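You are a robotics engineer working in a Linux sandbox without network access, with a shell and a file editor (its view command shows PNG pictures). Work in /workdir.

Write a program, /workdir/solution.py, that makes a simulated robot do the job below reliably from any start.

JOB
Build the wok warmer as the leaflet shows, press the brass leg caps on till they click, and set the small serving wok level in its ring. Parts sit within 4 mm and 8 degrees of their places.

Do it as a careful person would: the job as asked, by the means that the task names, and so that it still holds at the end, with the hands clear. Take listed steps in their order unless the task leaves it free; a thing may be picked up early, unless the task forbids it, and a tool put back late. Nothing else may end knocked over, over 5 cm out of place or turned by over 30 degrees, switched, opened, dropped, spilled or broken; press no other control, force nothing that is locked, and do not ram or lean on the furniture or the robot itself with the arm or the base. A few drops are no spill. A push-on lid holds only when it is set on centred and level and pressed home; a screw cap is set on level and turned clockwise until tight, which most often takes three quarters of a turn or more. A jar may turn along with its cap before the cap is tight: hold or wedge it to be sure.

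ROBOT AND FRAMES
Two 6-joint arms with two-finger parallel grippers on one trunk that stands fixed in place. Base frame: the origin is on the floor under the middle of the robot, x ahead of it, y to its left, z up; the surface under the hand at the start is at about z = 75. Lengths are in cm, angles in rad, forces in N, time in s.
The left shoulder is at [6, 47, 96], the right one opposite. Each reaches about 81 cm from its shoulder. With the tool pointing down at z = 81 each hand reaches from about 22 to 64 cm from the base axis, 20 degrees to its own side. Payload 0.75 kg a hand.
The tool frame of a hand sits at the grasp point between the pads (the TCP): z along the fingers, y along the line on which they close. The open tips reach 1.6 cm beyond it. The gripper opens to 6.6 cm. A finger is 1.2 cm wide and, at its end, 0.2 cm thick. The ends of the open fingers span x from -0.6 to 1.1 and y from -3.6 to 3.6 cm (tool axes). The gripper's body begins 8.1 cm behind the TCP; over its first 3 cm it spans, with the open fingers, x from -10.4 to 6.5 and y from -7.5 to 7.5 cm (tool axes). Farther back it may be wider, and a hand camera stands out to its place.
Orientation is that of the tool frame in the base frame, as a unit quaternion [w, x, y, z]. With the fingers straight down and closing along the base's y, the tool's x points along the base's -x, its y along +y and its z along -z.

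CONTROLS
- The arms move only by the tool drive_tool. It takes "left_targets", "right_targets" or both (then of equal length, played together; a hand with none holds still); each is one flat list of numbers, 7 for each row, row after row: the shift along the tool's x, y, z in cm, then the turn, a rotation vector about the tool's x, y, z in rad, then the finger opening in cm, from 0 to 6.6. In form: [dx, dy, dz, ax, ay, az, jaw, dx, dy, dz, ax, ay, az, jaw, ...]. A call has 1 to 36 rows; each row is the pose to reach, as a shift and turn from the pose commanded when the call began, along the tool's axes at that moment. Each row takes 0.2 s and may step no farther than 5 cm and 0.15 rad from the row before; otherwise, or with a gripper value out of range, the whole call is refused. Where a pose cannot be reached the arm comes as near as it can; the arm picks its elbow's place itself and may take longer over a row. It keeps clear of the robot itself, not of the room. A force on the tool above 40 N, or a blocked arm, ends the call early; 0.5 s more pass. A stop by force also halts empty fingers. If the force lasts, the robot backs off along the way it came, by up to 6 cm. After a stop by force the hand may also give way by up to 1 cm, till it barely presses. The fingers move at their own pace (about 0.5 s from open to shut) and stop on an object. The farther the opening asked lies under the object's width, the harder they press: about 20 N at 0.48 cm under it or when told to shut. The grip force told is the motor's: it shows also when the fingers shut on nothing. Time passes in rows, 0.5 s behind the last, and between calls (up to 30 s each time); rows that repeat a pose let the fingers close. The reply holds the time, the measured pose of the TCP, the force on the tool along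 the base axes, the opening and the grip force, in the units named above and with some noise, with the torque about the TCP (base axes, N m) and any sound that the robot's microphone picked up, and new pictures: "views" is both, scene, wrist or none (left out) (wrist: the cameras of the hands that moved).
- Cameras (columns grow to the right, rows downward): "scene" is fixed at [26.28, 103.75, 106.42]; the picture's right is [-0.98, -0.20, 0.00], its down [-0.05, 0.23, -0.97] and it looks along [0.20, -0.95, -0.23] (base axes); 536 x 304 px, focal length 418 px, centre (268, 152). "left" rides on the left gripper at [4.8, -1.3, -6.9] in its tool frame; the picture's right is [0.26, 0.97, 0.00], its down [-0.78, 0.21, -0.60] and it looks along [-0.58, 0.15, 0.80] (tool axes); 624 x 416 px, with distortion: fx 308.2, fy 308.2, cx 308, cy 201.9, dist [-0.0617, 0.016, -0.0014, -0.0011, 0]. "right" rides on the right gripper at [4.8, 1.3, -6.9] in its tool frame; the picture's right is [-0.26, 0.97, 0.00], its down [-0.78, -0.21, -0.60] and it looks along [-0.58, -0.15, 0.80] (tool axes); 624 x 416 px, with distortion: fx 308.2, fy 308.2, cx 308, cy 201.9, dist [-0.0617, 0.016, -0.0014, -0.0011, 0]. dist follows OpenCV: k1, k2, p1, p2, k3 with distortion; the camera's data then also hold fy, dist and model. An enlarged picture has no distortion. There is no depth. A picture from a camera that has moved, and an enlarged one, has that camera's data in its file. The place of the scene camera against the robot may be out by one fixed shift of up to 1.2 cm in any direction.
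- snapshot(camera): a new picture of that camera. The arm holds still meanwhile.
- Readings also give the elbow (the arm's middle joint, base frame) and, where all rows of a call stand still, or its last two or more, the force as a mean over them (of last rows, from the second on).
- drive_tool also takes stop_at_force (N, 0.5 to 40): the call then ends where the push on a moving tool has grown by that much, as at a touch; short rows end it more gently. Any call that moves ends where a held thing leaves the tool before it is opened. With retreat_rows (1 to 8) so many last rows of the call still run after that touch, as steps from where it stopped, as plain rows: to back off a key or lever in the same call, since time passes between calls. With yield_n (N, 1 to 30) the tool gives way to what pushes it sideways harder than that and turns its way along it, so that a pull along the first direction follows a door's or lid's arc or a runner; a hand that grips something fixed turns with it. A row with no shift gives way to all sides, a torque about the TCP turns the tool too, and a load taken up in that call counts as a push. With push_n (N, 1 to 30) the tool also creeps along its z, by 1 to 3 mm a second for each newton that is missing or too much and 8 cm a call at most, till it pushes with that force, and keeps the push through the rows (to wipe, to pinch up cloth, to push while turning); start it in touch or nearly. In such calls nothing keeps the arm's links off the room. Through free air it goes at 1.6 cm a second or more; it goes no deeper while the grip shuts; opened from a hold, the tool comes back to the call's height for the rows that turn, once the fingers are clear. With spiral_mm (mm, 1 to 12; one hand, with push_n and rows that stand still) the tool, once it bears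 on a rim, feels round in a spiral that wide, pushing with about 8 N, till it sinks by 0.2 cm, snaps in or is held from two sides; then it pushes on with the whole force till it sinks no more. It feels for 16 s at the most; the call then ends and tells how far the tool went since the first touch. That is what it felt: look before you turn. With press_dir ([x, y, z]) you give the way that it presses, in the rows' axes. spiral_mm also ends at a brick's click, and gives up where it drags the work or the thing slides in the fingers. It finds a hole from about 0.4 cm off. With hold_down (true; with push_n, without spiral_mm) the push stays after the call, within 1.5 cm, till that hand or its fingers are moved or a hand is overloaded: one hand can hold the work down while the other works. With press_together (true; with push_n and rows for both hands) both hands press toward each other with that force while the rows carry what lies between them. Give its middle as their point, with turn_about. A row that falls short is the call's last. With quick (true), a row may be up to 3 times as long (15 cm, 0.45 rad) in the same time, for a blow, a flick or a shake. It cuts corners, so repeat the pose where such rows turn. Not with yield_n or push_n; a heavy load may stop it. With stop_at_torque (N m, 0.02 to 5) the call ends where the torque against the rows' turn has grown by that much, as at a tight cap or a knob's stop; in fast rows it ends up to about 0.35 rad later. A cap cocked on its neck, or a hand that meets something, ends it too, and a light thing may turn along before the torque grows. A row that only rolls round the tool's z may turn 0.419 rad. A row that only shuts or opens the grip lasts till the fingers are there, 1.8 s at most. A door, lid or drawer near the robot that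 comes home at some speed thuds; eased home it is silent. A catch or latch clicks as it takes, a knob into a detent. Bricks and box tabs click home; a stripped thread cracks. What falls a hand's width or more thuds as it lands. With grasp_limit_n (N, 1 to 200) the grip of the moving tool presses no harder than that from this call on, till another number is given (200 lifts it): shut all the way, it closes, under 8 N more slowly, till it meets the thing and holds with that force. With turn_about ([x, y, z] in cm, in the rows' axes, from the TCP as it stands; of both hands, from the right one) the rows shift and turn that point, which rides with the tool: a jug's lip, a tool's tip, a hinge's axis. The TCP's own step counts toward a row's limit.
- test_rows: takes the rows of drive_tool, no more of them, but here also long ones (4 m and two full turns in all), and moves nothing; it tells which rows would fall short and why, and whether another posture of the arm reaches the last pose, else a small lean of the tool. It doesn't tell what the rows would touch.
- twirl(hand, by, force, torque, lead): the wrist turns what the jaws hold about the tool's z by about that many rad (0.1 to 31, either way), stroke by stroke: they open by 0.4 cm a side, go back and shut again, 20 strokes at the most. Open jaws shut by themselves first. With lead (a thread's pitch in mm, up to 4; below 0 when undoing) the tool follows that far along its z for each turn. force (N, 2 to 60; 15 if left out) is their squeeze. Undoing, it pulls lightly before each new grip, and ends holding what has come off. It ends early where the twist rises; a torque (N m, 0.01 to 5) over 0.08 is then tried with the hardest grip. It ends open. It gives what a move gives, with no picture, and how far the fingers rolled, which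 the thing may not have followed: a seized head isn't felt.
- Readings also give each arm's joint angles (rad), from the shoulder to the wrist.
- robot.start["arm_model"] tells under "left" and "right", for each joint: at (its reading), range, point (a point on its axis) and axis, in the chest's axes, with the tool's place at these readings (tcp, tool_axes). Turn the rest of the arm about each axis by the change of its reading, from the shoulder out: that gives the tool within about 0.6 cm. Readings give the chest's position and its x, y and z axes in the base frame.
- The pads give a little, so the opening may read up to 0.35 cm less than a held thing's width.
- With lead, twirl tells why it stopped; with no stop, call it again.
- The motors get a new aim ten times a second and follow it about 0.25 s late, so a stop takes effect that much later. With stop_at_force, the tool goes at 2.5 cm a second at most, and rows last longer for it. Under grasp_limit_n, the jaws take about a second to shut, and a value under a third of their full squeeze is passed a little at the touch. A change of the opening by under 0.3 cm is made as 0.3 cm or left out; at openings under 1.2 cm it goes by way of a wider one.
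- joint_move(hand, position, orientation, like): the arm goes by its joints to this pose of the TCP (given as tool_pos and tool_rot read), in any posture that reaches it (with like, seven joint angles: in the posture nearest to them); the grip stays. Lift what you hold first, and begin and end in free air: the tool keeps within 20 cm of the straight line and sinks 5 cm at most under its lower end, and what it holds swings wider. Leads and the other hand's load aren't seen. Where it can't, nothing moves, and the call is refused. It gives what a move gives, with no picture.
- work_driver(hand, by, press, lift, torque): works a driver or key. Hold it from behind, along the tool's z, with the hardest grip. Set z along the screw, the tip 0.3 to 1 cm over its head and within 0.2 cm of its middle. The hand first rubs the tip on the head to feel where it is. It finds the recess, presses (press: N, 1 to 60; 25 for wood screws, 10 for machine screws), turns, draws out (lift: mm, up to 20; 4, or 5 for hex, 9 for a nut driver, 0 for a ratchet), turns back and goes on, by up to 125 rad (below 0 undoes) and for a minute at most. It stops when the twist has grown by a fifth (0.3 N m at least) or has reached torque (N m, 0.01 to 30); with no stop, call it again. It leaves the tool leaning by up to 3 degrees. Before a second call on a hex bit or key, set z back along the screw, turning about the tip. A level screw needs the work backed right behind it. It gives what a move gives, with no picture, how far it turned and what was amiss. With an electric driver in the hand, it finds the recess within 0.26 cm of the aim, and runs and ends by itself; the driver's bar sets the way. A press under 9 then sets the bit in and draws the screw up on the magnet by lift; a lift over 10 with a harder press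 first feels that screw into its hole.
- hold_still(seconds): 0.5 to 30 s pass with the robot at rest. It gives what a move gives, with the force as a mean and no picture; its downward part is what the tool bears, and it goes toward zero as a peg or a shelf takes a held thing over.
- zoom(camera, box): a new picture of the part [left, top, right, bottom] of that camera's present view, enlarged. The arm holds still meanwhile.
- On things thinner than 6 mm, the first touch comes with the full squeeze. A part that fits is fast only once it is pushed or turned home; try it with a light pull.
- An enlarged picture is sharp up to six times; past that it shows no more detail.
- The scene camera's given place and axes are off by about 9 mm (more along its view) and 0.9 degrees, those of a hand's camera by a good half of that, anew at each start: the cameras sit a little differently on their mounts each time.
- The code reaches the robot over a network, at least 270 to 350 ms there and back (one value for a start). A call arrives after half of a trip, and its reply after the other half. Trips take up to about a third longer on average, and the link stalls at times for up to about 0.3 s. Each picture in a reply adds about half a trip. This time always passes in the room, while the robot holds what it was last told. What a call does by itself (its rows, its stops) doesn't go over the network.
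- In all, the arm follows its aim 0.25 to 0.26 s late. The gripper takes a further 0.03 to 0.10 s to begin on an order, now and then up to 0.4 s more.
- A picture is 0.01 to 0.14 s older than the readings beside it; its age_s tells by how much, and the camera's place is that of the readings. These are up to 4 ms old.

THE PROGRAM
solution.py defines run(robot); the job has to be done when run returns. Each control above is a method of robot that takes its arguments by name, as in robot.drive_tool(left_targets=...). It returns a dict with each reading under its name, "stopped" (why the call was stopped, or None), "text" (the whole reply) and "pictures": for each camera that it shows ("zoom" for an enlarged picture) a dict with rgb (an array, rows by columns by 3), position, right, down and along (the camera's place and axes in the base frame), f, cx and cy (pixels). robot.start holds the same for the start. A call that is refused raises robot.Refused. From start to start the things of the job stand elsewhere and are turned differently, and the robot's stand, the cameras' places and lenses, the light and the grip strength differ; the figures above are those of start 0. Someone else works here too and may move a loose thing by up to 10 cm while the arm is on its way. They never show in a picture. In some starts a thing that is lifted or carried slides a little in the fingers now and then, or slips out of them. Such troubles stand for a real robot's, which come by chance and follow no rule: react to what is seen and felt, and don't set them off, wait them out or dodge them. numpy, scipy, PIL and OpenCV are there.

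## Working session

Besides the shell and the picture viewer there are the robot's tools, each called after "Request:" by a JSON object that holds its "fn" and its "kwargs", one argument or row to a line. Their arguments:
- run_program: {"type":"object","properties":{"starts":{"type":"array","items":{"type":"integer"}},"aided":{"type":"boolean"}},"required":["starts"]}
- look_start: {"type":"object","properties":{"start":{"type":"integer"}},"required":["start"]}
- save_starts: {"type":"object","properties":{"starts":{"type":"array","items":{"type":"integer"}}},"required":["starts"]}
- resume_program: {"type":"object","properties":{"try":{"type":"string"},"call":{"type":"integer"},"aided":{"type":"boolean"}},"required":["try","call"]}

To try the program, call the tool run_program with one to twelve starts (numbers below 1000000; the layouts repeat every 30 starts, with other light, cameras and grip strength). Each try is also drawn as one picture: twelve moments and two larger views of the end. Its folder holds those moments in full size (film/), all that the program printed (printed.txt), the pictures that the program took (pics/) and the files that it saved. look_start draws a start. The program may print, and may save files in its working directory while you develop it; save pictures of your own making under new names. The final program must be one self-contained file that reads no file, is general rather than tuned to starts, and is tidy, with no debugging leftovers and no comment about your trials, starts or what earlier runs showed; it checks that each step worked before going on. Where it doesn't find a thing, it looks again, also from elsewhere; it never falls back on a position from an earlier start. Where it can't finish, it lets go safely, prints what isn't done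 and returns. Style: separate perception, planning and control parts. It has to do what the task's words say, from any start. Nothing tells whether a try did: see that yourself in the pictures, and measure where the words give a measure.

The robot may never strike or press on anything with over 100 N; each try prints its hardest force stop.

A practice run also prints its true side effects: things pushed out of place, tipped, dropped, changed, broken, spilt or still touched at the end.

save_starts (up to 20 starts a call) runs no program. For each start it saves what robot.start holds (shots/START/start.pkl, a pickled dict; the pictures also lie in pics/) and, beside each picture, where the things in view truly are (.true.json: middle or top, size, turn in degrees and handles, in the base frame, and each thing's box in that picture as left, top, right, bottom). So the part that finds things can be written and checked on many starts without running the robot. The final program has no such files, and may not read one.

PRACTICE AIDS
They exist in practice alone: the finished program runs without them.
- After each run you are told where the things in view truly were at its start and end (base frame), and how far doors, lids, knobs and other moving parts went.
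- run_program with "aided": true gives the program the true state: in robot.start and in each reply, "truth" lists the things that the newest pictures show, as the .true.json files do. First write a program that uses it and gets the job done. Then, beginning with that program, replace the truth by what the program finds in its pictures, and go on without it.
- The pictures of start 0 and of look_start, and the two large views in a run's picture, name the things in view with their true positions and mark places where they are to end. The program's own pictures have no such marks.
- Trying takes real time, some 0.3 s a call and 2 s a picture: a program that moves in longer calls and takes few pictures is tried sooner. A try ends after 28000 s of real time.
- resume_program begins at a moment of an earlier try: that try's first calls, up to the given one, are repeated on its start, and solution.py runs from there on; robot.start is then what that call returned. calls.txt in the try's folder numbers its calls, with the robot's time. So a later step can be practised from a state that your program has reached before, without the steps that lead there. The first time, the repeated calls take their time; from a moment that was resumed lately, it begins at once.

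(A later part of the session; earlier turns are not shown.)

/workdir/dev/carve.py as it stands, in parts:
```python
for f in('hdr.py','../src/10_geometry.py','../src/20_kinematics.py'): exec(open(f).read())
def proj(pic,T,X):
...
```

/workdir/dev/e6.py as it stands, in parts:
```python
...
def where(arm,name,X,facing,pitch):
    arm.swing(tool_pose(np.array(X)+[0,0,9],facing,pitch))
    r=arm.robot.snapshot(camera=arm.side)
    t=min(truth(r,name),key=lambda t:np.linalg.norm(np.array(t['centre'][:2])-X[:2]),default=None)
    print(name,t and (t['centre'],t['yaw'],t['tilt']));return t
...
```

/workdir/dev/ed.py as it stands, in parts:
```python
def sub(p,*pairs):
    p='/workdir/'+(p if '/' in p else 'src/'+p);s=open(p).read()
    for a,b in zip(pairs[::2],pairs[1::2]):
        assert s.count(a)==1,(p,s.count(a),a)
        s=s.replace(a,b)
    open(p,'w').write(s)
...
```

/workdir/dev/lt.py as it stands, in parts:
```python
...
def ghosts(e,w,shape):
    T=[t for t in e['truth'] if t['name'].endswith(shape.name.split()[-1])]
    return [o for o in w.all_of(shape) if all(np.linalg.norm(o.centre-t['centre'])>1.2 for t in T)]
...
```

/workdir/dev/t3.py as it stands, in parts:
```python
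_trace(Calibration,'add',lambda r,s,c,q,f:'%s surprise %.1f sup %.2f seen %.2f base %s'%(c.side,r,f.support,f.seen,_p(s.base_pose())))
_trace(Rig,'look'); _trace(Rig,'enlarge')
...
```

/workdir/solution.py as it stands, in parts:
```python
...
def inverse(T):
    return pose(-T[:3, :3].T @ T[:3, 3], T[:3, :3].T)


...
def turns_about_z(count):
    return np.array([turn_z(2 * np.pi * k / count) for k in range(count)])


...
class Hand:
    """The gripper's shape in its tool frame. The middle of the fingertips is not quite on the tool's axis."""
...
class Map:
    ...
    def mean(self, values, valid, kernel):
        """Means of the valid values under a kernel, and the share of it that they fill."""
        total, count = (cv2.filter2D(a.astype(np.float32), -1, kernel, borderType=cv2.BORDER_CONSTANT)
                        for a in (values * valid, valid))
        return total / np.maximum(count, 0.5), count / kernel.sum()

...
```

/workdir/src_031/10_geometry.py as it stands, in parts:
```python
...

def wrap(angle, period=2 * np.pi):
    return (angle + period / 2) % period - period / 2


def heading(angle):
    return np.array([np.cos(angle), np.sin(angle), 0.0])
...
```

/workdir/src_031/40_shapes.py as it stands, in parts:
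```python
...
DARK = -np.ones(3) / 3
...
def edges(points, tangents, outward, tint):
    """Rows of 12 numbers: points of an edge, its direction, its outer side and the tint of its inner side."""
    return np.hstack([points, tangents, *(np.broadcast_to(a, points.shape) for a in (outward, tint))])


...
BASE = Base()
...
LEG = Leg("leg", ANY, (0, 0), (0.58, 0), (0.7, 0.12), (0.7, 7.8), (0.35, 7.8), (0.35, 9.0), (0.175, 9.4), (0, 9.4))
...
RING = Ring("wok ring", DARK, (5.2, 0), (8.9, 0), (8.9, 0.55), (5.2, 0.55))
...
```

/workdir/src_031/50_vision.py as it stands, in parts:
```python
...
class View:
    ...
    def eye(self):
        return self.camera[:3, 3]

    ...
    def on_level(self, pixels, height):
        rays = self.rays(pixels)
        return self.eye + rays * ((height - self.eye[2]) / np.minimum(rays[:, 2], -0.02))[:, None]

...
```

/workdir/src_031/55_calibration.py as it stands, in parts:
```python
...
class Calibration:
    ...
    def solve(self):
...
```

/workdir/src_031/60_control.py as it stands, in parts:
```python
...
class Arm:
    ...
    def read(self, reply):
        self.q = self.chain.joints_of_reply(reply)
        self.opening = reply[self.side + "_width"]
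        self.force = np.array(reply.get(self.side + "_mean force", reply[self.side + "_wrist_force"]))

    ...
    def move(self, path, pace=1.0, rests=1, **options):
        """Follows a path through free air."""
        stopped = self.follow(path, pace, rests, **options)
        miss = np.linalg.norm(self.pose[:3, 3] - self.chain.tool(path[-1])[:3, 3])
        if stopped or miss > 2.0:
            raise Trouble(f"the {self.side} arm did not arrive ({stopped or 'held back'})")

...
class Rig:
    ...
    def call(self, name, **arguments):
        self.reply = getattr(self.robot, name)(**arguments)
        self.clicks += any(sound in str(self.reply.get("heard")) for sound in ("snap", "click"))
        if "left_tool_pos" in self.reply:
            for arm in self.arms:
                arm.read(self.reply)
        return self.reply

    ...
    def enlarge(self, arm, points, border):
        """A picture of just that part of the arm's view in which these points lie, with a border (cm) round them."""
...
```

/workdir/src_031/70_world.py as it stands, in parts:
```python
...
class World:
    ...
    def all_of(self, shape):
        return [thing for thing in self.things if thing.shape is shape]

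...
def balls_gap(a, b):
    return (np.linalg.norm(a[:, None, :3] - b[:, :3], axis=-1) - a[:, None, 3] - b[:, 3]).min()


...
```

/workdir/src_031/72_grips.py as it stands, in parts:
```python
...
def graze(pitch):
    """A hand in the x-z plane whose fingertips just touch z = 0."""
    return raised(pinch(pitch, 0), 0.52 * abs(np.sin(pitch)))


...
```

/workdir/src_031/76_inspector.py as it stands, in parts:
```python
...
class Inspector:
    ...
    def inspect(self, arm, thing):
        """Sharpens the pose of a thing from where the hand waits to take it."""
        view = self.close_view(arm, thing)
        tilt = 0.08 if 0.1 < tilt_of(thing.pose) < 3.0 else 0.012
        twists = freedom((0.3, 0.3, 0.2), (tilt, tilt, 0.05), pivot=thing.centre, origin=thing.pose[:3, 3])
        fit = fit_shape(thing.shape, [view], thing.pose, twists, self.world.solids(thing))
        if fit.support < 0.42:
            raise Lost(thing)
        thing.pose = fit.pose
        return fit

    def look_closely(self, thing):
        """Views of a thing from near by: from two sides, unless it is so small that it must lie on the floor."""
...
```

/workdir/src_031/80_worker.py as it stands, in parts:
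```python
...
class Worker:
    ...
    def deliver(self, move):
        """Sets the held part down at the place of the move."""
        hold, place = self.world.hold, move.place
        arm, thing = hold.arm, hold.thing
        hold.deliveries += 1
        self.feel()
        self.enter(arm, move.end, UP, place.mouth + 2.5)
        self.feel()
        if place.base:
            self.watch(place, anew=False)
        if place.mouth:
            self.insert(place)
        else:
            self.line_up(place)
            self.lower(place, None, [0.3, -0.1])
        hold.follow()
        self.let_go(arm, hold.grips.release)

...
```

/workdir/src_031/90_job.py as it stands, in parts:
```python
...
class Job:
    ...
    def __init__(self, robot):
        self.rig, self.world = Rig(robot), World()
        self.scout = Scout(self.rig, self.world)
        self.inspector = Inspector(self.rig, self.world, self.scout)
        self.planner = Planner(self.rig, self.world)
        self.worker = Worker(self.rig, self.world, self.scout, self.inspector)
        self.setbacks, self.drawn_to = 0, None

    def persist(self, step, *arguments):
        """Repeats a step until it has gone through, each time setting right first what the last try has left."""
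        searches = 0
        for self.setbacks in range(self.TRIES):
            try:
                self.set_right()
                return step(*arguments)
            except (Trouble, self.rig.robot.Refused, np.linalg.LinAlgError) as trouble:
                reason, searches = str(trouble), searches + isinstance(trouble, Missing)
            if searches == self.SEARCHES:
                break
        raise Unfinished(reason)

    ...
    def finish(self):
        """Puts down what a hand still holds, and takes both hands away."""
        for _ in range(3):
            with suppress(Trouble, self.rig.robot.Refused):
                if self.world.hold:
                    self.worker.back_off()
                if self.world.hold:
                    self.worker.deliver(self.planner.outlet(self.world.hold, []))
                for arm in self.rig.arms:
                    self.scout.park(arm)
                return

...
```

```bash
cd /workdir; cat src/40_shapes.py src/50_vision.py
```

```text
# ----------------------------------------------------------------------------
# The parts' shapes. Each has its origin in the middle of its underside, z up
# ----------------------------------------------------------------------------

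# Directions in (log red, log green, log blue) in which a material differs from its surroundings.
ANY = np.zeros(3)
DARK = -np.ones(3) / 3
BRASS = np.array([0.8, 0.0, -0.8])
BLUE = np.array([-0.6, 0.0, 0.6])
GREEN = np.array([-1.0, 1.0, 0.0])
WOOD = np.array([1.0, 0.0, -1.0])


def edges(points, tangents, outward, tint):
    """Rows of 12 numbers: points of an edge, its direction, its outer side and the tint of its inner side."""
    return np.hstack([points, tangents, *(np.broadcast_to(a, points.shape) for a in (outward, tint))])


def moved_edges(T, rows):
    return edges(apply(T, rows[:, :3]), rows[:, 3:6] @ T[:3, :3].T, rows[:, 6:9] @ T[:3, :3].T, rows[:, 9:])


class Shape:
    """A rigid thing as cameras and hands meet it. It is the same after each `FOLD`th part of a turn about z."""

    FOLD = 1

    def __init__(self, name, solids, tint):
        self.name, self.solids, self.tint = name, solids, tint
        self.symmetries = turns_about_z(self.FOLD)
        self.cloud = np.vstack([apply(place, solid.surface(0.45)) for place, solid in solids])
        self.height = self.cloud[:, 2].max()
        self.middle = np.array([0.0, 0.0, self.height / 2])
        self.size = np.linalg.norm(self.cloud - self.middle, axis=1).max()
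        self.spacing = 0.1 + self.size / 25  # of the points on its edges
        self.cell = 0.28 + self.size / 45  # of the grid on which it is looked for
        self.faint = 0.1 if tint.any() else 0.04  # a contrast that only half counts as an edge of it

    def resting(self, turned):
        """The shape turned like this, lying on z = 0 with its middle over the origin."""
        middle = apply(turned, self.middle)
        return shift(-middle[0], -middle[1], -apply(turned, self.cloud)[:, 2].min()) @ turned

    def lying(self, count=12, tilt=np.pi / 2):
        return [self.resting(turned @ turn_x(tilt)) for turned in turns_about_z(count)]

    def standing(self):
        return [np.eye(4)]

    def restings(self):
        """The ways in which it may come to rest on a flat floor."""
        return self.standing() + [self.resting(turn_x(np.pi))] + self.lying()

    def leanings(self):
        """The ways in which it may come to rest on or against something."""
        return self.restings() + self.slanting(0.4, 0.8, 1.2, 1.95, 2.35, 2.75)

    def slanting(self, *tilts):
        return [T for tilt in tilts for T in self.lying(int(np.sin(tilt) * (9 + 2.2 * self.size)) + 3, tilt)]

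    def lookalikes(self):
        """Moves about its middle that are hard to tell apart from afar."""
        return [np.eye(4)]


class Turned(Shape):
    FOLD = 24

    def __init__(self, name, tint, *profile):
        self.body = Lathe(*profile)
        self.radius = self.body.starts[:, 0].max()
        super().__init__(name, [(np.eye(4), self.body)], tint)

    def lookalikes(self):
        return [np.eye(4), turn_x(np.pi)]

    def outline(self, eye):
        points, tangents, normals, contour = self.body.outline(eye, self.spacing)
        return edges(points, tangents, normals, contour[:, None] * self.tint)


class Leg(Turned):
    def restings(self):
        return self.standing() + self.lying(36)

    def leanings(self):
        return self.lying(14, 0.42) + self.lying(22, 0.7) + self.lying(28, 1.0) + self.lying(34, 1.3) + self.lying(36)

    def lookalikes(self):
        return super().lookalikes() + [shift(z=-1.6) @ turn_x(np.pi), shift(z=-1.3), shift(z=1.3)]


class Cell(Turned):
    DOT = 0.825

    def outline(self, eye):
        dot = edges(*circle(self.DOT, 16, (0, 0, self.height)), -BLUE)
        return np.vstack([super().outline(eye), dot[:len(dot) * int(eye[2] > self.height)]])


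class Cap(Turned):
    def lookalikes(self):
        tilts = ((0, 1), (0.5, 6), (1.05, 9), (np.pi / 2, 12), (2.1, 9), (2.6, 6), (np.pi, 1))
        return [turned @ turn_x(tilt) for tilt, count in tilts for turned in turns_about_z(count)]


class Ring(Turned):
    FOLD, HOLE = 4, 0.435

    def standing(self):
        """Flat, or on battens."""
        return [shift(z=z) @ turn_z(a) for z in (0, 1.2) for a in np.arange(4) * np.pi / 8]

    restings = standing

    def leanings(self):
        return [np.eye(4)] + self.slanting(0.2, 0.4, 0.6, 0.8, 1.05)

    def lookalikes(self):
        return turns_about_z(32)[:8]

    def outline(self, eye):
        face = self.height if eye[2] > self.height else 0.0
        holes = [edges(*circle(self.HOLE, 14, (x, y, face)), ANY) for x, y in Base.SOCKETS]
        return np.vstack([super().outline(eye), *holes])


class Wok(Turned):
    """The handles lie along x."""

    HANDLE = np.array([[7.75, -2.3, 4.77], [10.2, -2.1, 5.85], [11.0, -1.4, 5.87],
                       [11.0, 1.4, 5.87], [10.2, 2.1, 5.85], [7.75, 2.3, 4.77]])
    RIVETS = grid((-7.72, 7.72), (-2.33, 2.33), (4.96,))
    FOLD, WIRE, RIVET = 2, 0.18, 0.115

    def standing(self):
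        return [turn_z(a) for a in np.arange(10) * np.pi / 10]

    restings = lookalikes = standing
    leanings = Ring.leanings

    def outline(self, eye):
        found = []
        for side in (-1, 1):
            for a, b in zip(self.HANDLE[:-1] * (side, 1, 1), self.HANDLE[1:] * (side, 1, 1)):
                points, tangents = segment(a, b, int(np.linalg.norm(b - a) / 0.4))
                across = unit(np.cross(tangents, eye - points))
                found += [edges(points + s * self.WIRE * across, tangents, s * across, ANY) for s in (-1, 1)]
        wires = np.vstack(found)
        found = [super().outline(eye), wires[~self.body.hides(eye, wires[:, :3])]]
        for rivet in self.RIVETS[~self.body.hides(eye, self.RIVETS * (0.96, 0.96, 1))]:
            found.append(moved_edges(frame(rivet, eye - rivet), edges(*circle(self.RIVET, 12), -DARK)))
        return np.vstack(found)


class Plate(Shape):
    """It stands in the x-z plane."""

    HALF_WIDTH, HALF_THICK, HEIGHT, CORNER, HOLE = 3.5, 0.15, 5.6, 0.5, 0.28
    FOLD, HOLES = 2, grid((-2.0, 0.0, 2.0), (0.0,), (2.0, 3.6))

    def __init__(self):
        body = box((-self.HALF_WIDTH, self.HALF_WIDTH), (-self.HALF_THICK, self.HALF_THICK), (0, self.HEIGHT))
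        super().__init__("wind plate", [(np.eye(4), body)], GREEN)
        inner = np.array([self.HALF_WIDTH, 0, self.HEIGHT / 2]) - (self.CORNER, 0, self.CORNER)
        rounded = circle(1, 12)[0][:, [0, 2, 1]]
        anchors, outward = [np.sign(rounded) * inner], [rounded]
        for out, along in (((1, 0, 0), (0, 0, 1)), ((0, 0, 1), (1, 0, 0))):
            for side in (np.array(out), -np.array(out)):
                anchors.append(segment((side - along) * inner, (side + along) * inner, 18)[0])
                outward.append(np.tile(side, (18, 1)))
        self.outward = np.vstack(outward)
        self.border = self.middle + np.vstack(anchors) + self.CORNER * self.outward

    def restings(self):
        return self.lying(24)[:12] + self.lying(24, 0)[:12]

    def leanings(self):
        return [self.resting(turned @ turn_x(tilt) @ on_edge) for turned in turns_about_z(20) for tilt in (0.3, 0.65, 1.0, 1.3)
                for on_edge in (np.eye(4), turn_y(np.pi / 2))] + self.lying(24)[:12]

    def outline(self, eye):
        face = np.array([0.0, np.copysign(1, eye[1]), 0.0])
        near, tangents = self.HALF_THICK * face, np.cross(self.outward, face)
        facing = ((eye - self.border) * self.outward).sum(1) > 0
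        found = [edges(self.border - near, tangents, self.outward - face, GREEN)[facing],
                 edges(self.border + near, tangents, self.outward + face, ~facing[:, None] * GREEN)]
        for hole in self.HOLES:
            points, tangents, outward = (a[:, [0, 2, 1]] for a in circle(self.HOLE, 10))
            sharp = (outward @ (eye - hole) > 0) & (unit(eye - hole) @ face > 0.6)
            found.append(edges(points + near + hole, tangents, outward, -GREEN)[sharp])
        return np.vstack(found)


class Base(Shape):
    """The slots lie toward +x, +y and -x; the side toward -y is open. The outline is the same on all four sides."""

    RADIUS, FLOOR, BEVELS = 9.8, 1.0, (0.215, 0.935)
    SOCKETS = grid((-5.5, 5.5), (-5.5, 5.5))
    SOCKET = (0.735, 1.12, FLOOR, 2.2)
    SEAT = (2.985, 3.27, FLOOR, 1.59)
    SIDES = turns_about_z(4) @ shift(5.8) @ turn_z(np.pi / 2)
    SLOTS, OPEN = SIDES[:3], 3
    SLOT_LENGTH, SLOT_MOUTH, SLOT_WIDTH, SLOT_TOP = 3.89, 0.35, 0.605, 2.05

    def __init__(self, detailed=True):
        disc = Lathe((0, 0), (self.RADIUS, 0), (self.RADIUS, self.FLOOR), (0, self.FLOOR))
        wall = box((-self.SLOT_LENGTH, self.SLOT_LENGTH), (self.SLOT_MOUTH, self.SLOT_WIDTH), (self.FLOOR, self.SLOT_TOP))
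        solids = [(np.eye(4), disc), (np.eye(4), tube(*self.SEAT))]
        solids += [(shift(x, y), tube(*self.SOCKET)) for x, y in self.SOCKETS]
        solids += [(slot @ turn_z(a), wall) for slot in self.SLOTS for a in (0, np.pi)]
        super().__init__("base", solids, DARK)
        found = []
        for centre, (inner, outer, _, top), count in [((0, 0), self.SEAT, 36)] + [(c, self.SOCKET, 14) for c in self.SOCKETS]:
            found += [edges(*circle(outer, count, (*centre, top)), -DARK), edges(*circle(inner, count, (*centre, top - 0.07)), DARK)]
        for slot in self.SIDES:
            for offset, tint in ((self.SLOT_WIDTH, -DARK), (self.SLOT_MOUTH, DARK)):
                for side in (-1, 1):
                    ends = apply(slot, [(x, side * offset, self.SLOT_TOP) for x in (-3.2, 3.2)])
                    found.append(edges(*segment(*ends, 8), side * slot[:3, 1], tint))
        self.details = np.vstack(found) if detailed else np.zeros((0, 12))

    def outline(self, eye):
        points, tangents, outward = circle(self.RADIUS, 100)
        points[:, 2] = np.where(((eye - points) * outward).sum(1) > 0, *self.BEVELS)
        return np.vstack([edges(points, tangents, outward, DARK), self.details])


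class Board(Shape):
    """A wooden board with racks on it; its length lies along x."""

    THICKNESS, RACK_TOP = 0.9, 2.1

    def __init__(self, name, length, width, racks):
        self.half = np.array([length, width]) / 2
        super().__init__(name, [(np.eye(4), box((-length / 2, length / 2), (-width / 2, width / 2), (0, self.THICKNESS)))]
                         + racks, WOOD)
        on_edge = (np.abs(self.cloud[:, :2]) > self.half - 0.01).any(1)
        self.cloud = self.cloud[self.cloud[:, 2] > self.THICKNESS + np.where(on_edge, -0.01, 0.01)]
        self.solids, self.faint = racks, 0.03

    def standing(self):
        return [turn_z(a) for a in np.linspace(-0.18, 0.18, 7)]

    def outline(self, eye):
        corners = np.array([(-1, -1, 0), (1, -1, 0), (1, 1, 0), (-1, 1, 0)]) * (*self.half, 0)
        found = []
        for a, b in zip(corners, np.roll(corners, -1, 0)):
            points, tangents = segment(a, b, 30)
            outward = np.cross(tangents[0], UP)
            found.append(edges(points + UP * self.THICKNESS * (outward @ (eye - a) < 0), tangents, outward, WOOD))
        return np.vstack(found)


class Assembly:
    """Shapes at fixed poses, as one shape for the cameras. Only the landmarks among them lend it their edges."""

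    def __init__(self, members, landmarks):
        self.members, self.landmarks = members, landmarks

    def outline(self, eye):
        found = []
        for k, (place, shape) in enumerate(self.members):
            if shape in self.landmarks:
                rows = moved_edges(place, shape.outline(apply(inverse(place), eye)))
                others = [solid for T, other in self.members[:k] + self.members[k + 1:] for solid in moved(T, other.solids)]
                found.append(rows[~hidden(others, eye, rows[:, :3])])
        return np.vstack(found)


def rack(half_length, half_width):
    return box((-half_length, half_length), (-half_width, half_width), (Board.THICKNESS, Board.RACK_TOP))


def tube(inner, outer, bottom, top):
    return Lathe((inner, bottom), (outer, bottom), (outer, top), (inner, top))


BASE = Base()
RIM = Base(detailed=False)
PLATE = Plate()
HOLDER = Turned("burner holder", ANY, (0, 0), (2.75, 0), (2.845, 0.1), (2.845, 2.6), (2.71, 2.6), (2.565, 2.4), (2.565, 0.3), (0, 0.3))
CELL = Cell("fuel cell", BLUE, (0, 0), (2.4, 0), (2.47, 0.1), (2.44, 3.4), (0, 3.4))
COLLAR = Turned("flame collar", BRASS, (2.72, 0), (2.84, 0), (2.84, 1.035), (2.69, 1.2), (0.99, 1.2), (0.99, 0.88), (2.57, 0.88), (2.57, 0.15))
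LEG = Leg("leg", ANY, (0, 0), (0.58, 0), (0.7, 0.12), (0.7, 7.8), (0.35, 7.8), (0.35, 9.0), (0.175, 9.4), (0, 9.4))
CAP = Cap("leg cap", BRASS, (0.49, 0), (0.8, 0), (0.8, 1.09), (0.69, 1.26), (0.5, 1.36), (0, 1.39), (0, 1.1), (0.4, 1.1), (0.4, 0.15))
RING = Ring("wok ring", DARK, (5.2, 0), (8.9, 0), (8.9, 0.55), (5.2, 0.55))
WOK = Wok("wok", ANY, (0, 0), (3.3, 0), (5.08, 0.8), (6.25, 1.8), (7.2, 3.0), (7.9, 4.2), (8.32, 5.39),
          (7.65, 4.3), (6.95, 3.15), (6.0, 2.0), (4.88, 1.03), (3.2, 0.28), (0, 0.28))

RACKS = {PLATE: [shift(5, y, Board.THICKNESS) for y in (-7, 0, 7)], LEG: [shift(14, y, Board.THICKNESS) for y in (-9, -3, 3, 9)]}
PARTS_BOARD = Board("parts board", 35, 27, [(shift(*T[:2, 3]), rack(4.0, 0.6)) for T in RACKS[PLATE]]
                    + [(T, tube(0.78, 1.15, 0, Board.RACK_TOP - Board.THICKNESS)) for T in RACKS[LEG]])
WOK_BOARD = Board("wok board", 39, 25, [(shift(-10, y), rack(8.9, 0.5)) for y in (-3.2, 3.2)])
# ----------------------------------------------------------------------------
# Vision: pictures, and fitting a shape's edges to them
# ----------------------------------------------------------------------------

class View:
    """A picture with the true pose of its camera and the solids of the hands that may be in the way."""

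    def __init__(self, picture, camera, fingers, other_hand, margin):
        self.rgb = picture["rgb"]
        self.size = np.array(self.rgb.shape[1::-1])
        self.focal = picture["f"]
        self.centre = np.array([picture["cx"], picture["cy"]]) - 0.5
        self.distortion = np.array(picture.get("dist", np.zeros(5)), float)
        self.camera, self.fingers, self.other_hand, self.margin = camera, fingers, other_hand, margin
        self.play = np.zeros((6, 0))  # twists about the eye by which all in this picture may be off

    def correct(self, change):
        self.camera, self.fingers = change @ self.camera, moved(change, self.fingers)

    def play_of(self, shape, T):
        """Twists by which a shape at T may seem off in this view alone; a wrong size shifts it along the line of sight."""
        deeper = (0.005 + 0.035 / shape.size) * (apply(T, shape.middle) - self.eye)
        return np.c_[transfer(self.eye, T[:3, 3]) @ self.play, np.r_[deeper, 0, 0, 0]]

    @property
    def hands(self):
        return self.fingers + self.other_hand

    @property
    def eye(self):
        return self.camera[:3, 3]

    @lru_cache(maxsize=10)
    def colours(self, blur=0.8):
        """Logarithms of red, green and blue."""
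        return np.log(cv2.GaussianBlur(self.rgb.astype(np.float32), (0, 0), blur) + 20)

    @lru_cache(maxsize=1)
    def slopes(self, blur):
        """How the colours fall off rightward and downward."""
        return [cv2.Sobel(self.colours(blur), -1, *order, scale=-blur / 8) for order in ((1, 0), (0, 1))]

    def project(self, points):
        """Pixels of points; those beside or behind the camera land far outside the picture."""
        local = (points - self.eye) @ self.camera[:3, :3]
        depth = np.maximum(local[..., 2], 1e-3)
        x, y = np.clip(local[..., 0] / depth, -1.6, 1.6), np.clip(local[..., 1] / depth, -1.6, 1.6)
        k1, k2, p1, p2, _ = self.distortion
        rr = x * x + y * y
        radial = 1 + rr * (k1 + rr * k2)
        return self.centre + self.focal * np.stack([x * radial + 2 * p1 * x * y + p2 * (rr + 2 * x * x),
                                                    y * radial + p1 * (rr + 2 * y * y) + 2 * p2 * x * y], -1)

    def rays(self, pixels):
        normalised = (np.asarray(pixels, float).reshape(-1, 1, 2) - self.centre) / self.focal
        xy = cv2.undistortPoints(normalised, np.eye(3), self.distortion)[:, 0]
        return unit(np.c_[xy, np.ones(len(xy))] @ self.camera[:3, :3].T)

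    def on_level(self, pixels, height):
        rays = self.rays(pixels)
        return self.eye + rays * ((height - self.eye[2]) / np.minimum(rays[:, 2], -0.02))[:, None]

    def shows(self, points, solids=()):
        pixels = self.project(points)
        seen = ((pixels > 3) & (pixels < self.size - 4)).all(1)
        seen[seen] = ~hidden(self.hands, self.eye, points[seen], self.margin)
        seen[seen] = ~hidden(solids, self.eye, points[seen])
        return seen

    @cached_property
    def free_cells(self):
        """For cells of 4 x 4 pixels, with a border round them, whether no hand covers them."""
        width, height = self.size // 4
        far = self.eye + 45 * self.rays(grid(np.arange(height), np.arange(width))[:, ::-1] * 4 + 1.5)
        covered = hidden(self.hands, self.eye, far, self.margin).reshape(height, width).astype(np.uint8)
        return np.pad(cv2.dilate(covered, np.ones((3, 3))) == 0, 1)

    def is_free(self, pixels):
        cells = np.clip(pixels / 4 + 1, 0, self.size // 4 + 1).astype(int)
        return self.free_cells[cells[..., 1], cells[..., 0]]


def sample(image, pixels):
    """Values of an image at a two-dimensional array of pixels."""
    return cv2.remap(image, pixels.astype(np.float32), None, cv2.INTER_LINEAR, borderMode=cv2.BORDER_REPLICATE)


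class Outline:
    """The edge points of a shape at pose T that a view shows, and how they run in its picture."""

    def __init__(self, shape, T, view, solids=(), cropped=True):
        rows = moved_edges(T, shape.outline(apply(inverse(T), view.eye)))
        self.offered = len(rows)
        if cropped:
            rows = rows[view.shows(rows[:, :3], solids)]
        self.points, tangents, outward, self.tints = np.split(rows, 4, 1)
        self.pixels = view.project(self.points)
        slopes = np.stack([view.project(self.points + 0.01 * axis) - self.pixels for axis in np.eye(3)], -1) / 0.01
        self.along = unit(np.einsum("nij,nj->ni", slopes, tangents))
        self.across = self.along[:, ::-1] * (1, -1)
        self.across *= np.where(np.einsum("ni,nij,nj->n", self.across, slopes, outward) < 0, -1, 1)[:, None]
        self.gradient = np.einsum("ni,nij->nj", self.across, slopes)


def contrast_of(change, tints):
    """How strongly changes of colour (points, samples, 3) speak for edges with these inner tints."""
    plain = np.hypot(change.mean(-1), 2 * change.std(-1))
    return np.where(tints.any(1)[:, None], np.einsum("nsc,nc->ns", change, tints), plain)


class Matches(Outline):
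    """For each visible edge point of a shape, the strongest edges of a view that lie across from it."""

    STEPS = np.arange(-20, 21)
    KEPT, FAINT = 4, 0.012

    def __init__(self, shape, T, twists, spread, view, solids):
        super().__init__(shape, T, view, solids)
        self.by_twist = np.hstack([self.gradient, np.cross(self.points - T[:3, 3], self.gradient)])
        self.jacobian = self.by_twist @ twists
        self.doubt = spread * np.linalg.norm(self.jacobian, axis=1)
        self.tolerance = np.maximum(0.7, 0.02 * np.linalg.norm(self.gradient, axis=1))
        self.offsets = self.strengths = np.zeros((0, self.KEPT))
        if len(self.points):
            self.search(view)

    def search(self, view):
        step = np.clip((2.5 * self.doubt + 2 * self.tolerance) / 19, 0.5, 4.0)
        blur = 0.8 * 2 ** int(np.log2(max(np.median(step) / 0.7, 1)))
        lines = self.pixels[:, None] + (step[:, None] * self.STEPS)[..., None] * self.across[:, None]
        colours = np.mean([sample(view.colours(blur), lines + k * blur * self.along[:, None]) for k in (-3, -1.5, 0, 1.5, 3)], 0)
        contrast = contrast_of((colours[:, :-2] - colours[:, 2:]) * (blur / 1.6 / step)[:, None, None], self.tints)
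        steepness = contrast * np.exp(1.2 * colours[:, 1:-1].mean(-1))  # in logarithms an edge would lean to its dark side
        before, middle, after = steepness[:, :-2], steepness[:, 1:-1], steepness[:, 2:]
        peaks = np.where((middle > before) & (middle >= after), np.maximum(contrast[:, 1:-1], 0), 0)
        exact = self.STEPS[2:-2] + 0.5 * (before - after) / np.minimum(before - 2 * middle + after, -1e-9)
        nearness = np.exp(-0.5 * (step[:, None] * self.STEPS[2:-2] / (2 * self.doubt + 3 * self.tolerance)[:, None]) ** 2)
        best = np.argsort(-peaks * nearness, 1)[:, :self.KEPT]
        peaks = np.take_along_axis(peaks, best, 1)
        self.offsets = np.take_along_axis(np.clip(exact, -20, 20), best, 1) * step[:, None]
        self.strengths = peaks ** 2 / (peaks ** 2 + self.FAINT ** 2) * (0.7 + 0.3 * peaks / (peaks.max(1, keepdims=True) + 1e-9))


@dataclass
class Fit:
    pose: np.ndarray
    support: float  # share of the visible edges that the pictures bear out
    seen: float  # share of the edges that the best view shows
    information: np.ndarray  # about a twist of the pose
    count: int = 1  # of the visible edge points


def best_of(fits):
    return max(fits, key=lambda fit: fit.support + 0.2 * np.log(fit.count))


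def fit_shape(shape, views, guess, twists, solids=()):
    """The pose near `guess` at which the shape's edges meet those of the views.

    The columns of `twists` are the ways in which the guess may be off by one standard deviation;
    `solids` may hide the shape.
    """
    random = np.random.default_rng(0)
    ways = [np.hstack([twists] + [other.play_of(shape, guess) * (other is view) for other in views if other.play.size])
            for view in views]
    count = ways[0].shape[1]
    state = np.zeros(count)
    for spread, tries in ((1.0, 40), (0.3, 16), (0.06, 4)):
        poses = [twisted(guess, way @ state) for way in ways]
        matches = [Matches(shape, T, transfer(guess[:3, 3], T[:3, 3]) @ way, spread, view, solids)
                   for T, way, view in zip(poses, ways, views)]
        J, doubt, tolerance, offsets, strengths, by_twist = (
            np.concatenate([getattr(m, name) for m in matches])
            for name in ("jacobian", "doubt", "tolerance", "offsets", "strengths", "by_twist"))
        if len(J) < 12:
            return Fit(guess, 0.0, 0.0, np.zeros((6, 6)))
        products = (J[:, :, None] * J[:, None]).reshape(len(J), -1)
        steps = random.normal(size=(tries, count)) * spread * (np.arange(tries) > 0)[:, None]
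        for softness in (0.45, 0.35, 0.25, 0.17, 0.1, 0.05, 0.02, 0, 0, 0):
            width = np.hypot(softness * doubt, tolerance)
            closeness = strengths * np.exp(-0.5 * ((offsets - (steps @ J.T)[..., None]) / width[:, None]) ** 2)
            weights = 0.3 * closeness / (closeness.sum(-1, keepdims=True) + 0.3) / width[:, None] ** 2
            normal = (weights.sum(-1) @ products).reshape(-1, count, count) + np.eye(count)
            steps = np.linalg.solve(normal, ((weights * offsets).sum(-1) @ J - state)[..., None])[..., 0]
        support = closeness.max(-1)
        best = np.argmax(0.3 * support.sum(1) - 0.5 * ((state + steps) ** 2).sum(1))
        state = state + steps[best]
    return Fit(twisted(guess, twists @ state[:twists.shape[1]]), support[best].mean(), max(len(m.pixels) / m.offered for m in matches),
               by_twist.T @ (weights[best].sum(-1)[:, None] * by_twist), len(J))
```

```bash
cd /workdir; cat src/55_calibration.py
```

```text
# ----------------------------------------------------------------------------
# Perception: finding the base, and calibrating both arms on it
# ----------------------------------------------------------------------------

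TABLE = 75.0


class Map:
    """A level patch of the work area as a picture from above."""

    def __init__(self, x_range, y_range, cell):
        self.cell = cell
        xs, ys = np.arange(*x_range, cell), np.arange(*y_range, cell)
        self.xy = grid(xs, ys).reshape(len(xs), len(ys), 2)

    def points(self, height):
        return np.dstack([self.xy, np.full(self.xy.shape[:2], height)])

    def read(self, view, height):
        """The view's colours at this height, and where the view shows them."""
        pixels = view.project(self.points(height))
        return sample(view.colours(), pixels), view.is_free(pixels)

    def annulus(self, inner, outer):
        reach = np.arange(-int(outer / self.cell), int(outer / self.cell) + 1) * self.cell
        radii = np.hypot(reach[:, None], reach)
        return ((radii >= inner) & (radii <= outer)).astype(np.float32)

    def mean(self, values, valid, kernel):
        """Means of the valid values under a kernel, and the share of it that they fill."""
        total, count = (cv2.filter2D(a.astype(np.float32), -1, kernel, borderType=cv2.BORDER_CONSTANT)
                        for a in (values * valid, valid))
        return total / np.maximum(count, 0.5), count / kernel.sum()

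    def peaks(self, score, apart, count, least):
        score, found = score.copy(), []
        while len(found) < count and score.max() > least:
            found.append(self.xy.reshape(-1, 2)[score.argmax()])
            score[np.linalg.norm(self.xy - found[-1], axis=-1) < apart] = -np.inf
        return found


def on_table(x, y, yaw=0.0, height=0.0):
    return shift(x, y, TABLE + height) @ turn_z(yaw)


def levelled(T):
    return on_table(*T[:2, 3], yaw_of(T))


def quarter_near(T, other):
    """The quarter turn of T that is turned most like the other pose."""
    return max(T @ turns_about_z(4), key=lambda turned: turned[:3, 0] @ other[:3, 0])


def relief(view, T, solids):
    """For each side of the base at T, how uneven the picture is where a slot would be; NaN where that is hidden."""
    across = grid(np.linspace(-3.2, 3.2, 16), np.linspace(-0.7, 0.7, 5), (Base.SLOT_TOP,))
    found = np.full(4, np.nan)
    for k, points in enumerate(apply(T @ Base.SIDES, across)):
        shown = view.shows(points, solids).reshape(-1, 5).all(1)
        brightness = sample(view.colours(), view.project(points).reshape(-1, 5, 2)).mean(-1)
        if shown.sum() > 3:
            found[k] = np.median(np.abs(np.diff(brightness[shown], 2)).max(1))
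    return found


def find_base(view, assembly, yaw, tilt=0.05):
    """Fits of the base, turned near to `yaw`, to the dark discs in a view whose camera may be turned wrong by `tilt`."""
    area = Map((15, 80), (-35, 50), 0.4)
    colours, valid = area.read(view, TABLE + 1)
    brightness = colours.mean(-1)
    disc, filled = area.mean(brightness, valid, area.annulus(0, 8.5))
    around, _ = area.mean(brightness, valid, area.annulus(11, 13))
    fits = []
    for x, y in area.peaks((around - disc) * (filled > 0.6), 10, 3, 0.2):
        T = on_table(x, y)
        T = fit_shape(RIM, [view], T, freedom(0.5, 0) + freedom((0, 0, 25 * tilt), (tilt, tilt, 0))).pose
        doubt = freedom((0.2, 0.2, 0.3), (tilt / 2, tilt / 2, 0.1))
        fits.append(best_of([fit_shape(assembly, [view], T @ turn_z(yaw + a), doubt) for a in np.arange(-3, 4) * np.pi / 14]))
    return fits


class Calibration:
    """Fits the errors of both arms to all that their cameras have seen of the base.

    The unknowns are 18 errors for each arm and x, y and yaw of each place that the base has had.
    """

    UNMODELLED = np.array([0.03, 0.03, 0.03, 0.0015, 0.0015, 0.0015])

    def __init__(self, chains):
        self.chains = list(chains)
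        self.state = np.zeros(36)
        self.prior = np.tile(1 / Kinematics.ERROR_SPREAD, 2)
        self.covariance = np.diag(self.prior ** -2.0)
        self.sightings = []

    def base_pose(self, index=None):
        index = len(self.state) - 3 if index is None else index
        return on_table(*self.state[index:index + 3])

    def new_place(self, T):
        self.state = np.r_[self.state, T[:2, 3], yaw_of(T)]
        self.prior = np.r_[self.prior, np.zeros(3)]
        self.covariance = np.pad(self.covariance, (0, 3))

    def jacobian(self, chain, q, index):
        J = np.zeros((6, len(self.state)))
        first = 18 * self.chains.index(chain)
        J[:, first:first + 18] = chain.error_jacobian(q, self.base_pose(index)[:3, 3])
        J[[0, 1, 5], index + np.arange(3)] = -1
        return J

    def doubt(self, chain, q):
        """Twists by which the base may seem to be off in a picture taken at these joint readings."""
        J = self.jacobian(chain, q, len(self.state) - 3)
        return np.linalg.cholesky(J @ self.covariance @ J.T + np.diag(9 * self.UNMODELLED ** 2))

    def add(self, chain, q, fit):
        """Takes in a sighting. One that the errors can't explain means that the base has moved."""
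        if any(sighting[0] is chain for sighting in self.sightings):
            seen = quarter_near(fit.pose, self.base_pose())
            surprise = np.linalg.norm(np.linalg.solve(self.doubt(chain, q), difference(seen, self.base_pose())))
        else:
            surprise = np.inf
        if surprise > 6:
            seen = fit.pose
            self.new_place(seen)
        spread = np.linalg.inv(fit.information + 1e-3 * np.eye(6)) + np.diag(self.UNMODELLED ** 2)
        whitening = np.linalg.inv(np.linalg.cholesky(spread))
        self.sightings.append((chain, q, inverse(chain.camera(q)) @ seen, whitening, len(self.state) - 3))
        self.solve()
        return surprise

    def solve(self):
        for round_ in range(5):
            rows, misses = [np.diag(self.prior)], [self.prior * self.state]
            for chain, q, seen, whitening, index in self.sightings:
                miss = whitening @ difference(chain.camera(q) @ seen, self.base_pose(index))
                weight = (1 + (round_ > 1) * (miss @ miss) / 16) ** -0.5
                rows.append(weight * whitening @ self.jacobian(chain, q, index))
                misses.append(weight * miss)
            A = np.vstack(rows)
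            self.covariance = np.linalg.inv(A.T @ A)
            self.state = self.state - self.covariance @ A.T @ np.concatenate(misses)
            for k, chain in enumerate(self.chains):
                chain.set_errors(self.state[18 * k:18 * k + 18])
```

```bash
cd /workdir/dev; grep -n "wrap(\|on_level" t3.py chaos.py mk.py rec*.py 2>/dev/null; cat mk.py; cat > _e.py <<'E'
from ed import *
sub('10_geometry.py','''def wrap(angle, period=2 * np.pi):
    return (angle + period / 2) % period - period / 2


''','')
sub('50_vision.py','''    def on_level(self, pixels, height):
        rays = self.rays(pixels)
        return self.eye + rays * ((height - self.eye[2]) / np.minimum(rays[:, 2], -0.02))[:, None]

''','')
sub('80_worker.py','''        hold, place = self.world.hold, move.place
        arm, thing = hold.arm, hold.thing
''','''        hold, arm, place = self.world.hold, move.arm, move.place
''')
sub('55_calibration.py','''        self.solve()
        return surprise
''','''        self.solve()
''')
sub('76_inspector.py','''        thing.pose = fit.pose
        return fit

    def look_closely''','''        thing.pose = fit.pose

    def look_closely''')
sub('90_job.py','''        self.setbacks, self.drawn_to = 0, None
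''','''        self.mishaps = (Trouble, robot.Refused, ValueError)  # the last comes of a fit or a path that has no solution
        self.setbacks, self.drawn_to = 0, None
''','''except (Trouble, self.rig.robot.Refused, np.linalg.LinAlgError) as trouble''','except self.mishaps as trouble',
'''suppress(Trouble, self.rig.robot.Refused)''','suppress(*self.mishaps)')
sub('dev/t3.py',"""'%s surprise %.1f sup %.2f seen %.2f base %s'%(c.side,r,""","""'%s sup %.2f seen %.2f base %s'%(c.side,""")
E
python _e.py; cat t3.py chaos.py > t4.py; cd ../src; awk 'length>130{print FILENAME":"FNR": "$0}' *.py; python -c "import numpy as np; print(np.linalg.LinAlgError.__mro__)"
```

```text
import sys,glob
parts=[open(f).read().strip('\n') for f in sorted(glob.glob('/workdir/src/*.py'))]
if len(sys.argv)>1: parts+=[open('/workdir/dev/'+f).read() for f in ['tail.py']+sys.argv[1:2]]+sys.argv[2:]
s='\n\n\n'.join(parts).rstrip('\n')+'\n'
compile(s,'solution.py','exec'); open('/workdir/solution.py','w').write(s); print(len(s.splitlines()),'lines')
40_shapes.py:215:             found += [edges(*circle(outer, count, (*centre, top)), -DARK), edges(*circle(inner, count, (*centre, top - 0.07)), DARK)]
40_shapes.py:282: HOLDER = Turned("burner holder", ANY, (0, 0), (2.75, 0), (2.845, 0.1), (2.845, 2.6), (2.71, 2.6), (2.565, 2.4), (2.565, 0.3), (0, 0.3))
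40_shapes.py:284: COLLAR = Turned("flame collar", BRASS, (2.72, 0), (2.84, 0), (2.84, 1.035), (2.69, 1.2), (0.99, 1.2), (0.99, 0.88), (2.57, 0.88), (2.57, 0.15))
40_shapes.py:286: CAP = Cap("leg cap", BRASS, (0.49, 0), (0.8, 0), (0.8, 1.09), (0.69, 1.26), (0.5, 1.36), (0, 1.39), (0, 1.1), (0.4, 1.1), (0.4, 0.15))
50_vision.py:184:     return Fit(twisted(guess, twists @ state[:twists.shape[1]]), support[best].mean(), max(len(m.pixels) / m.offered for m in matches),
52_search.py:6:     """For the shape at T moved by each of the shifts: how clearly the view has edges along its outline, and the share of it in sight."""
60_control.py:178:         picture = self.call("zoom", camera=arm.side, box=np.r_[centre - half, centre + half].astype(int).tolist())["pictures"]["zoom"]
70_world.py:28:     """Where a part may be set down, in the frame of the base if that is given. It first meets its counterpart `mouth` above that."""
70_world.py:92:         return Assembly([(inverse(self.base.pose) @ thing.pose, thing.shape) for thing in self.things if thing.mounted], (BASE, LEG, RING))
70_world.py:129:                 and all(np.linalg.norm(other.centre - thing.centre) > 1.2 for other in self.all_of(thing.shape) if other is not thing))
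70_world.py:214:         gap = min(self.obstacles.hand(T, max(self.arm.opening, self.arm.jaw)), balls_gap(arm_balls(self.chain, q), self.other) - 1.5)
72_grips.py:64:                   [(pose(PLATE.middle) @ turn_x(np.pi / 2) @ turned @ shift(z=-Plate.HALF_THICK) @ graze(pitch), 2 + 2 * pitch ** 2)
72_grips.py:73:                 [(shift(z=CAP.height) @ turn_y(np.pi - pitch) @ shift(-Hand.TIP_X - 0.45 * np.sign(pitch), 0, -Hand.TIP_Z), 8 * pitch)
72_grips.py:96:         self.costs = np.where(slack > 0.03, q[..., 3] ** 2 + 0.15 * q[..., 5] ** 2 + 0.15 / np.maximum(slack, 0.03) + bobbing, np.inf)
74_planner.py:77:         return all(level_distance(place.pose[:3, 3], thing.pose[:3, 3]) > 1.5 for thing in self.world.all_of(shape) if thing.mounted)
74_planner.py:161:         """Points from which fingertips can shift a part along a way, each with the gap to it: on top of a flat one, else behind it."""
74_planner.py:245:         options = {arm: Options(arm, SOCKET_GRIPS, base.pose, self.world.obstacles(), SOCKET_GRIPS.opening) for arm in self.rig.arms}
75_scout.py:115:         """A grid of points on the floor at which an unknown thing may lie; at `ghosts` something else has been mistaken for it."""
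75_scout.py:151:         return [thing for k, thing in enumerate(things) if all(np.linalg.norm(thing.centre - other.centre) > 1 for other in things[:k])]
75_scout.py:156:         slants = [np.eye(4)] + [turned @ shift(z=0.6) @ turn_x(0.22) @ shift(z=-0.55) @ inverse(turned) for turned in turns_about_z(8)]
76_inspector.py:66:             fits = [fit_shape(shape, views, T, freedom(*doubt, pivot=apply(T, shape.middle), origin=T[:3, 3]), solids) for T in guesses]
76_inspector.py:85:         """Adds those of the things that a close look bears out, until the world has `count` of their shape; the others are ghosts."""
76_inspector.py:123:         poses = np.array([view_pose(arm.chain, target, distance + shape.size / 2, radial + facing, pitch) for distance, facing, pitch
76_inspector.py:141:         return self.rig.enlarge(arm, np.vstack([other.cloud for other in self.world.things if other.mounted or other is thing]), 0.8)
80_worker.py:280:         """Takes a hand that has run into trouble up into the clear. A part that has slipped is looked for along the way that it came."""
90_job.py:152:         missing = {shape: len(poses) - sum(thing.mounted for thing in self.world.all_of(shape)) for shape, (_, poses) in DESIGN.items()}
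(<class 'numpy.linalg.LinAlgError'>, <class 'ValueError'>, <class 'Exception'>, <class 'BaseException'>, <class 'object'>)
```

```bash
cd /workdir/dev; python mk.py; cp ../solution.py /tmp/before.py; cat > _e.py <<'E'
from ed import *
sub('40_shapes.py',
'''(*centre, top)), -DARK), edges(''','''(*centre, top)), -DARK),
                      edges(''',
'''(2.845, 2.6), (2.71, 2.6)''','''(2.845, 2.6),
                (2.71, 2.6)''',
'''(2.69, 1.2), (0.99, 1.2), (0.99''','''(2.69, 1.2), (0.99, 1.2),
                (0.99''',
'''(0.5, 1.36), (0, 1.39), (0, 1.1)''','''(0.5, 1.36), (0, 1.39),
          (0, 1.1)''')
sub('50_vision.py','''support[best].mean(), max(len(m.pixels) / m.offered for m in matches),
               by_twist''','''support[best].mean(),
               max(len(m.pixels) / m.offered for m in matches), by_twist''')
sub('52_search.py','''For the shape at T moved by each of the shifts: how clearly the view has edges along its outline, and the share of it in sight.''',
'''For the shape at T moved by each shift: how clearly the view has edges along its outline, and the share of it in sight.''')
sub('60_control.py','''self.call("zoom", camera=arm.side, box=''','''self.call("zoom", camera=arm.side,
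                            box=''')
sub('70_world.py','''Where a part may be set down, in the frame of the base if that is given. It first meets its counterpart `mouth` above that.''',
'''Where a part may be set down, in the frame of the base if that is given; it meets its counterpart `mouth` above that.''',
'''if thing.mounted], (BASE, LEG, RING))''','''if thing.mounted],
                        (BASE, LEG, RING))''',
'''> 1.2 for other in self.all_of(thing.shape)''','''> 1.2
                        for other in self.all_of(thing.shape)''',
'''self.arm.jaw)), balls_gap(''','''self.arm.jaw)),
                  balls_gap(''')
sub('72_grips.py','''@ graze(pitch), 2 + 2 * pitch ** 2)
''','''@ graze(pitch),
                    2 + 2 * pitch ** 2)
''','''-Hand.TIP_Z), 8 * pitch)
                 for pitch''','''-Hand.TIP_Z),
                  8 * pitch) for pitch''',
'''        self.costs = np.where(slack > 0.03, q[..., 3] ** 2 + 0.15 * q[..., 5] ** 2 + 0.15 / np.maximum(slack, 0.03) + bobbing, np.inf)
''','''        strain = q[..., 3] ** 2 + 0.15 * q[..., 5] ** 2 + 0.15 / np.maximum(slack, 0.03)
        self.costs = np.where(slack > 0.03, strain + bobbing, np.inf)
''')
sub('74_planner.py','''> 1.5 for thing in self.world.all_of(shape) if thing.mounted)''','''> 1.5
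                   for thing in self.world.all_of(shape) if thing.mounted)''',
'''Points from which fingertips can shift a part along a way, each with the gap to it: on top of a flat one, else behind it.''',
'''Points from which fingertips can shift a part along a way, with the gap to it: on top of a flat one, else behind it.''',
'''SOCKET_GRIPS.opening) for arm in self.rig.arms}''','''SOCKET_GRIPS.opening)
                   for arm in self.rig.arms}''')
sub('75_scout.py','''at `ghosts` something else has been mistaken for it.''','''at `ghosts` something else was mistaken for it.''',
'''enumerate(things) if all(''','''enumerate(things)
                if all(''',
'''@ inverse(turned) for turned in turns_about_z(8)]''','''@ inverse(turned)
                                for turned in turns_about_z(8)]''')
sub('76_inspector.py','''solids) for T in guesses]''','''solids)
                    for T in guesses]''',
'''Adds those of the things that a close look bears out, until the world has `count` of their shape; the others are ghosts.''',
'''Adds the things that a close look bears out, until the world has `count` of their shape; the others are ghosts.''',
'''pitch) for distance, facing, pitch
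                          in grid''','''pitch)
                          for distance, facing, pitch in grid''',
'''        return self.rig.enlarge(arm, np.vstack([other.cloud for other in self.world.things if other.mounted or other is thing]), 0.8)
''','''        clouds = [other.cloud for other in self.world.things if other.mounted or other is thing]
        return self.rig.enlarge(arm, np.vstack(clouds), 0.8)
''')
sub('80_worker.py','''Takes a hand that has run into trouble up into the clear. A part that has slipped is looked for along the way that it came.''',
'''Takes a hand that has run into trouble up into the clear. A part that has slipped is looked for along its way.''')
sub('90_job.py','''self.world.all_of(shape)) for shape, (_, poses)''','''self.world.all_of(shape))
                   for shape, (_, poses)''')
E
python _e.py && python mk.py && cd .. && awk 'length>130{print FNR": "$0}' solution.py; python - <<'E'
import ast,difflib
a,b=(ast.unparse(ast.parse(open(f).read())).splitlines() for f in('/tmp/before.py','/workdir/solution.py'))
for l in difflib.unified_diff(a,b,n=0,lineterm=''):
    if l[0] in'+-': print(l[:170])
E
cd /workdir && python -c "import solution; print('imports ok')"; rm -rf src_032 __pycache__; cp -r src src_032; cp solution.py final_032.py; tail -45 solution.py
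```

```text
2854 lines
2871 lines
--- 
+++ 
-    """For the shape at T moved by each of the shifts: how clearly the view has edges along its outline, and the share of it in sight."""
+    """For the shape at T moved by each shift: how clearly the view has edges along its outline, and the share of it in sight."""
-    """Where a part may be set down, in the frame of the base if that is given. It first meets its counterpart `mouth` above that."""
+    """Where a part may be set down, in the frame of the base if that is given; it meets its counterpart `mouth` above that."""
-        self.costs = np.where(slack > 0.03, q[..., 3] ** 2 + 0.15 * q[..., 5] ** 2 + 0.15 / np.maximum(slack, 0.03) + bobbing, np.inf)
+        strain = q[..., 3] ** 2 + 0.15 * q[..., 5] ** 2 + 0.15 / np.maximum(slack, 0.03)
+        self.costs = np.where(slack > 0.03, strain + bobbing, np.inf)
-        """Points from which fingertips can shift a part along a way, each with the gap to it: on top of a flat one, else behind it."""
+        """Points from which fingertips can shift a part along a way, with the gap to it: on top of a flat one, else behind it."""
-        """A grid of points on the floor at which an unknown thing may lie; at `ghosts` something else has been mistaken for it."""
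+        """A grid of points on the floor at which an unknown thing may lie; at `ghosts` something else was mistaken for it."""
-        """Adds those of the things that a close look bears out, until the world has `count` of their shape; the others are ghosts."""
+        """Adds the things that a close look bears out, until the world has `count` of their shape; the others are ghosts."""
-        return self.rig.enlarge(arm, np.vstack([other.cloud for other in self.world.things if other.mounted or other is thing]), 0.8)
+        clouds = [other.cloud for other in self.world.things if other.mounted or other is thing]
+        return self.rig.enlarge(arm, np.vstack(clouds), 0.8)
-        """Takes a hand that has run into trouble up into the clear. A part that has slipped is looked for along the way that it came."""
+        """Takes a hand that has run into trouble up into the clear. A part that has slipped is looked for along its way."""
imports ok
                self.worker.check(move, slant=0.11 if self.setbacks < 3 else 0.135)
                return move.thing
        raise Trouble(f"the {shape.name} gets no nearer to its place")

    def press(self, cap, clicks):
        """A cap that has clicked as it was set on is pressed too, but more gently."""
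        self.worker.press(*self.planner.press(cap, self.setbacks), most=28 if self.rig.clicks == clicks else 16)
        if self.rig.clicks == clicks:
            raise Trouble("a cap has not clicked")

    def build(self):
        for shape in DESIGN:
            for place in self.planner.places(shape):
                if self.planner.is_vacant(place, shape):
                    clicks = self.rig.clicks
                    thing = self.persist(self.mount, shape, place)
                    if shape is CAP:
                        self.persist(self.press, thing, clicks)

    def finish(self):
        """Puts down what a hand still holds, and takes both hands away."""
        for _ in range(3):
            with suppress(*self.mishaps):
                if self.world.hold:
                    self.worker.back_off()
                if self.world.hold:
                    self.worker.deliver(self.planner.outlet(self.world.hold, []))
                for arm in self.rig.arms:
                    self.scout.park(arm)
                return

    def undone(self):
        missing = {shape: len(poses) - sum(thing.mounted for thing in self.world.all_of(shape))
                   for shape, (_, poses) in DESIGN.items()}
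        return ", ".join(f"{shape.name} ({count})" for shape, count in missing.items() if count)


def run(robot):
    job = Job(robot)
    try:
        job.get_ready()
        job.build()
    except Unfinished as reason:
        print(f"Not finished, because {reason}. Not mounted: {job.undone()}.")
    job.finish()
```

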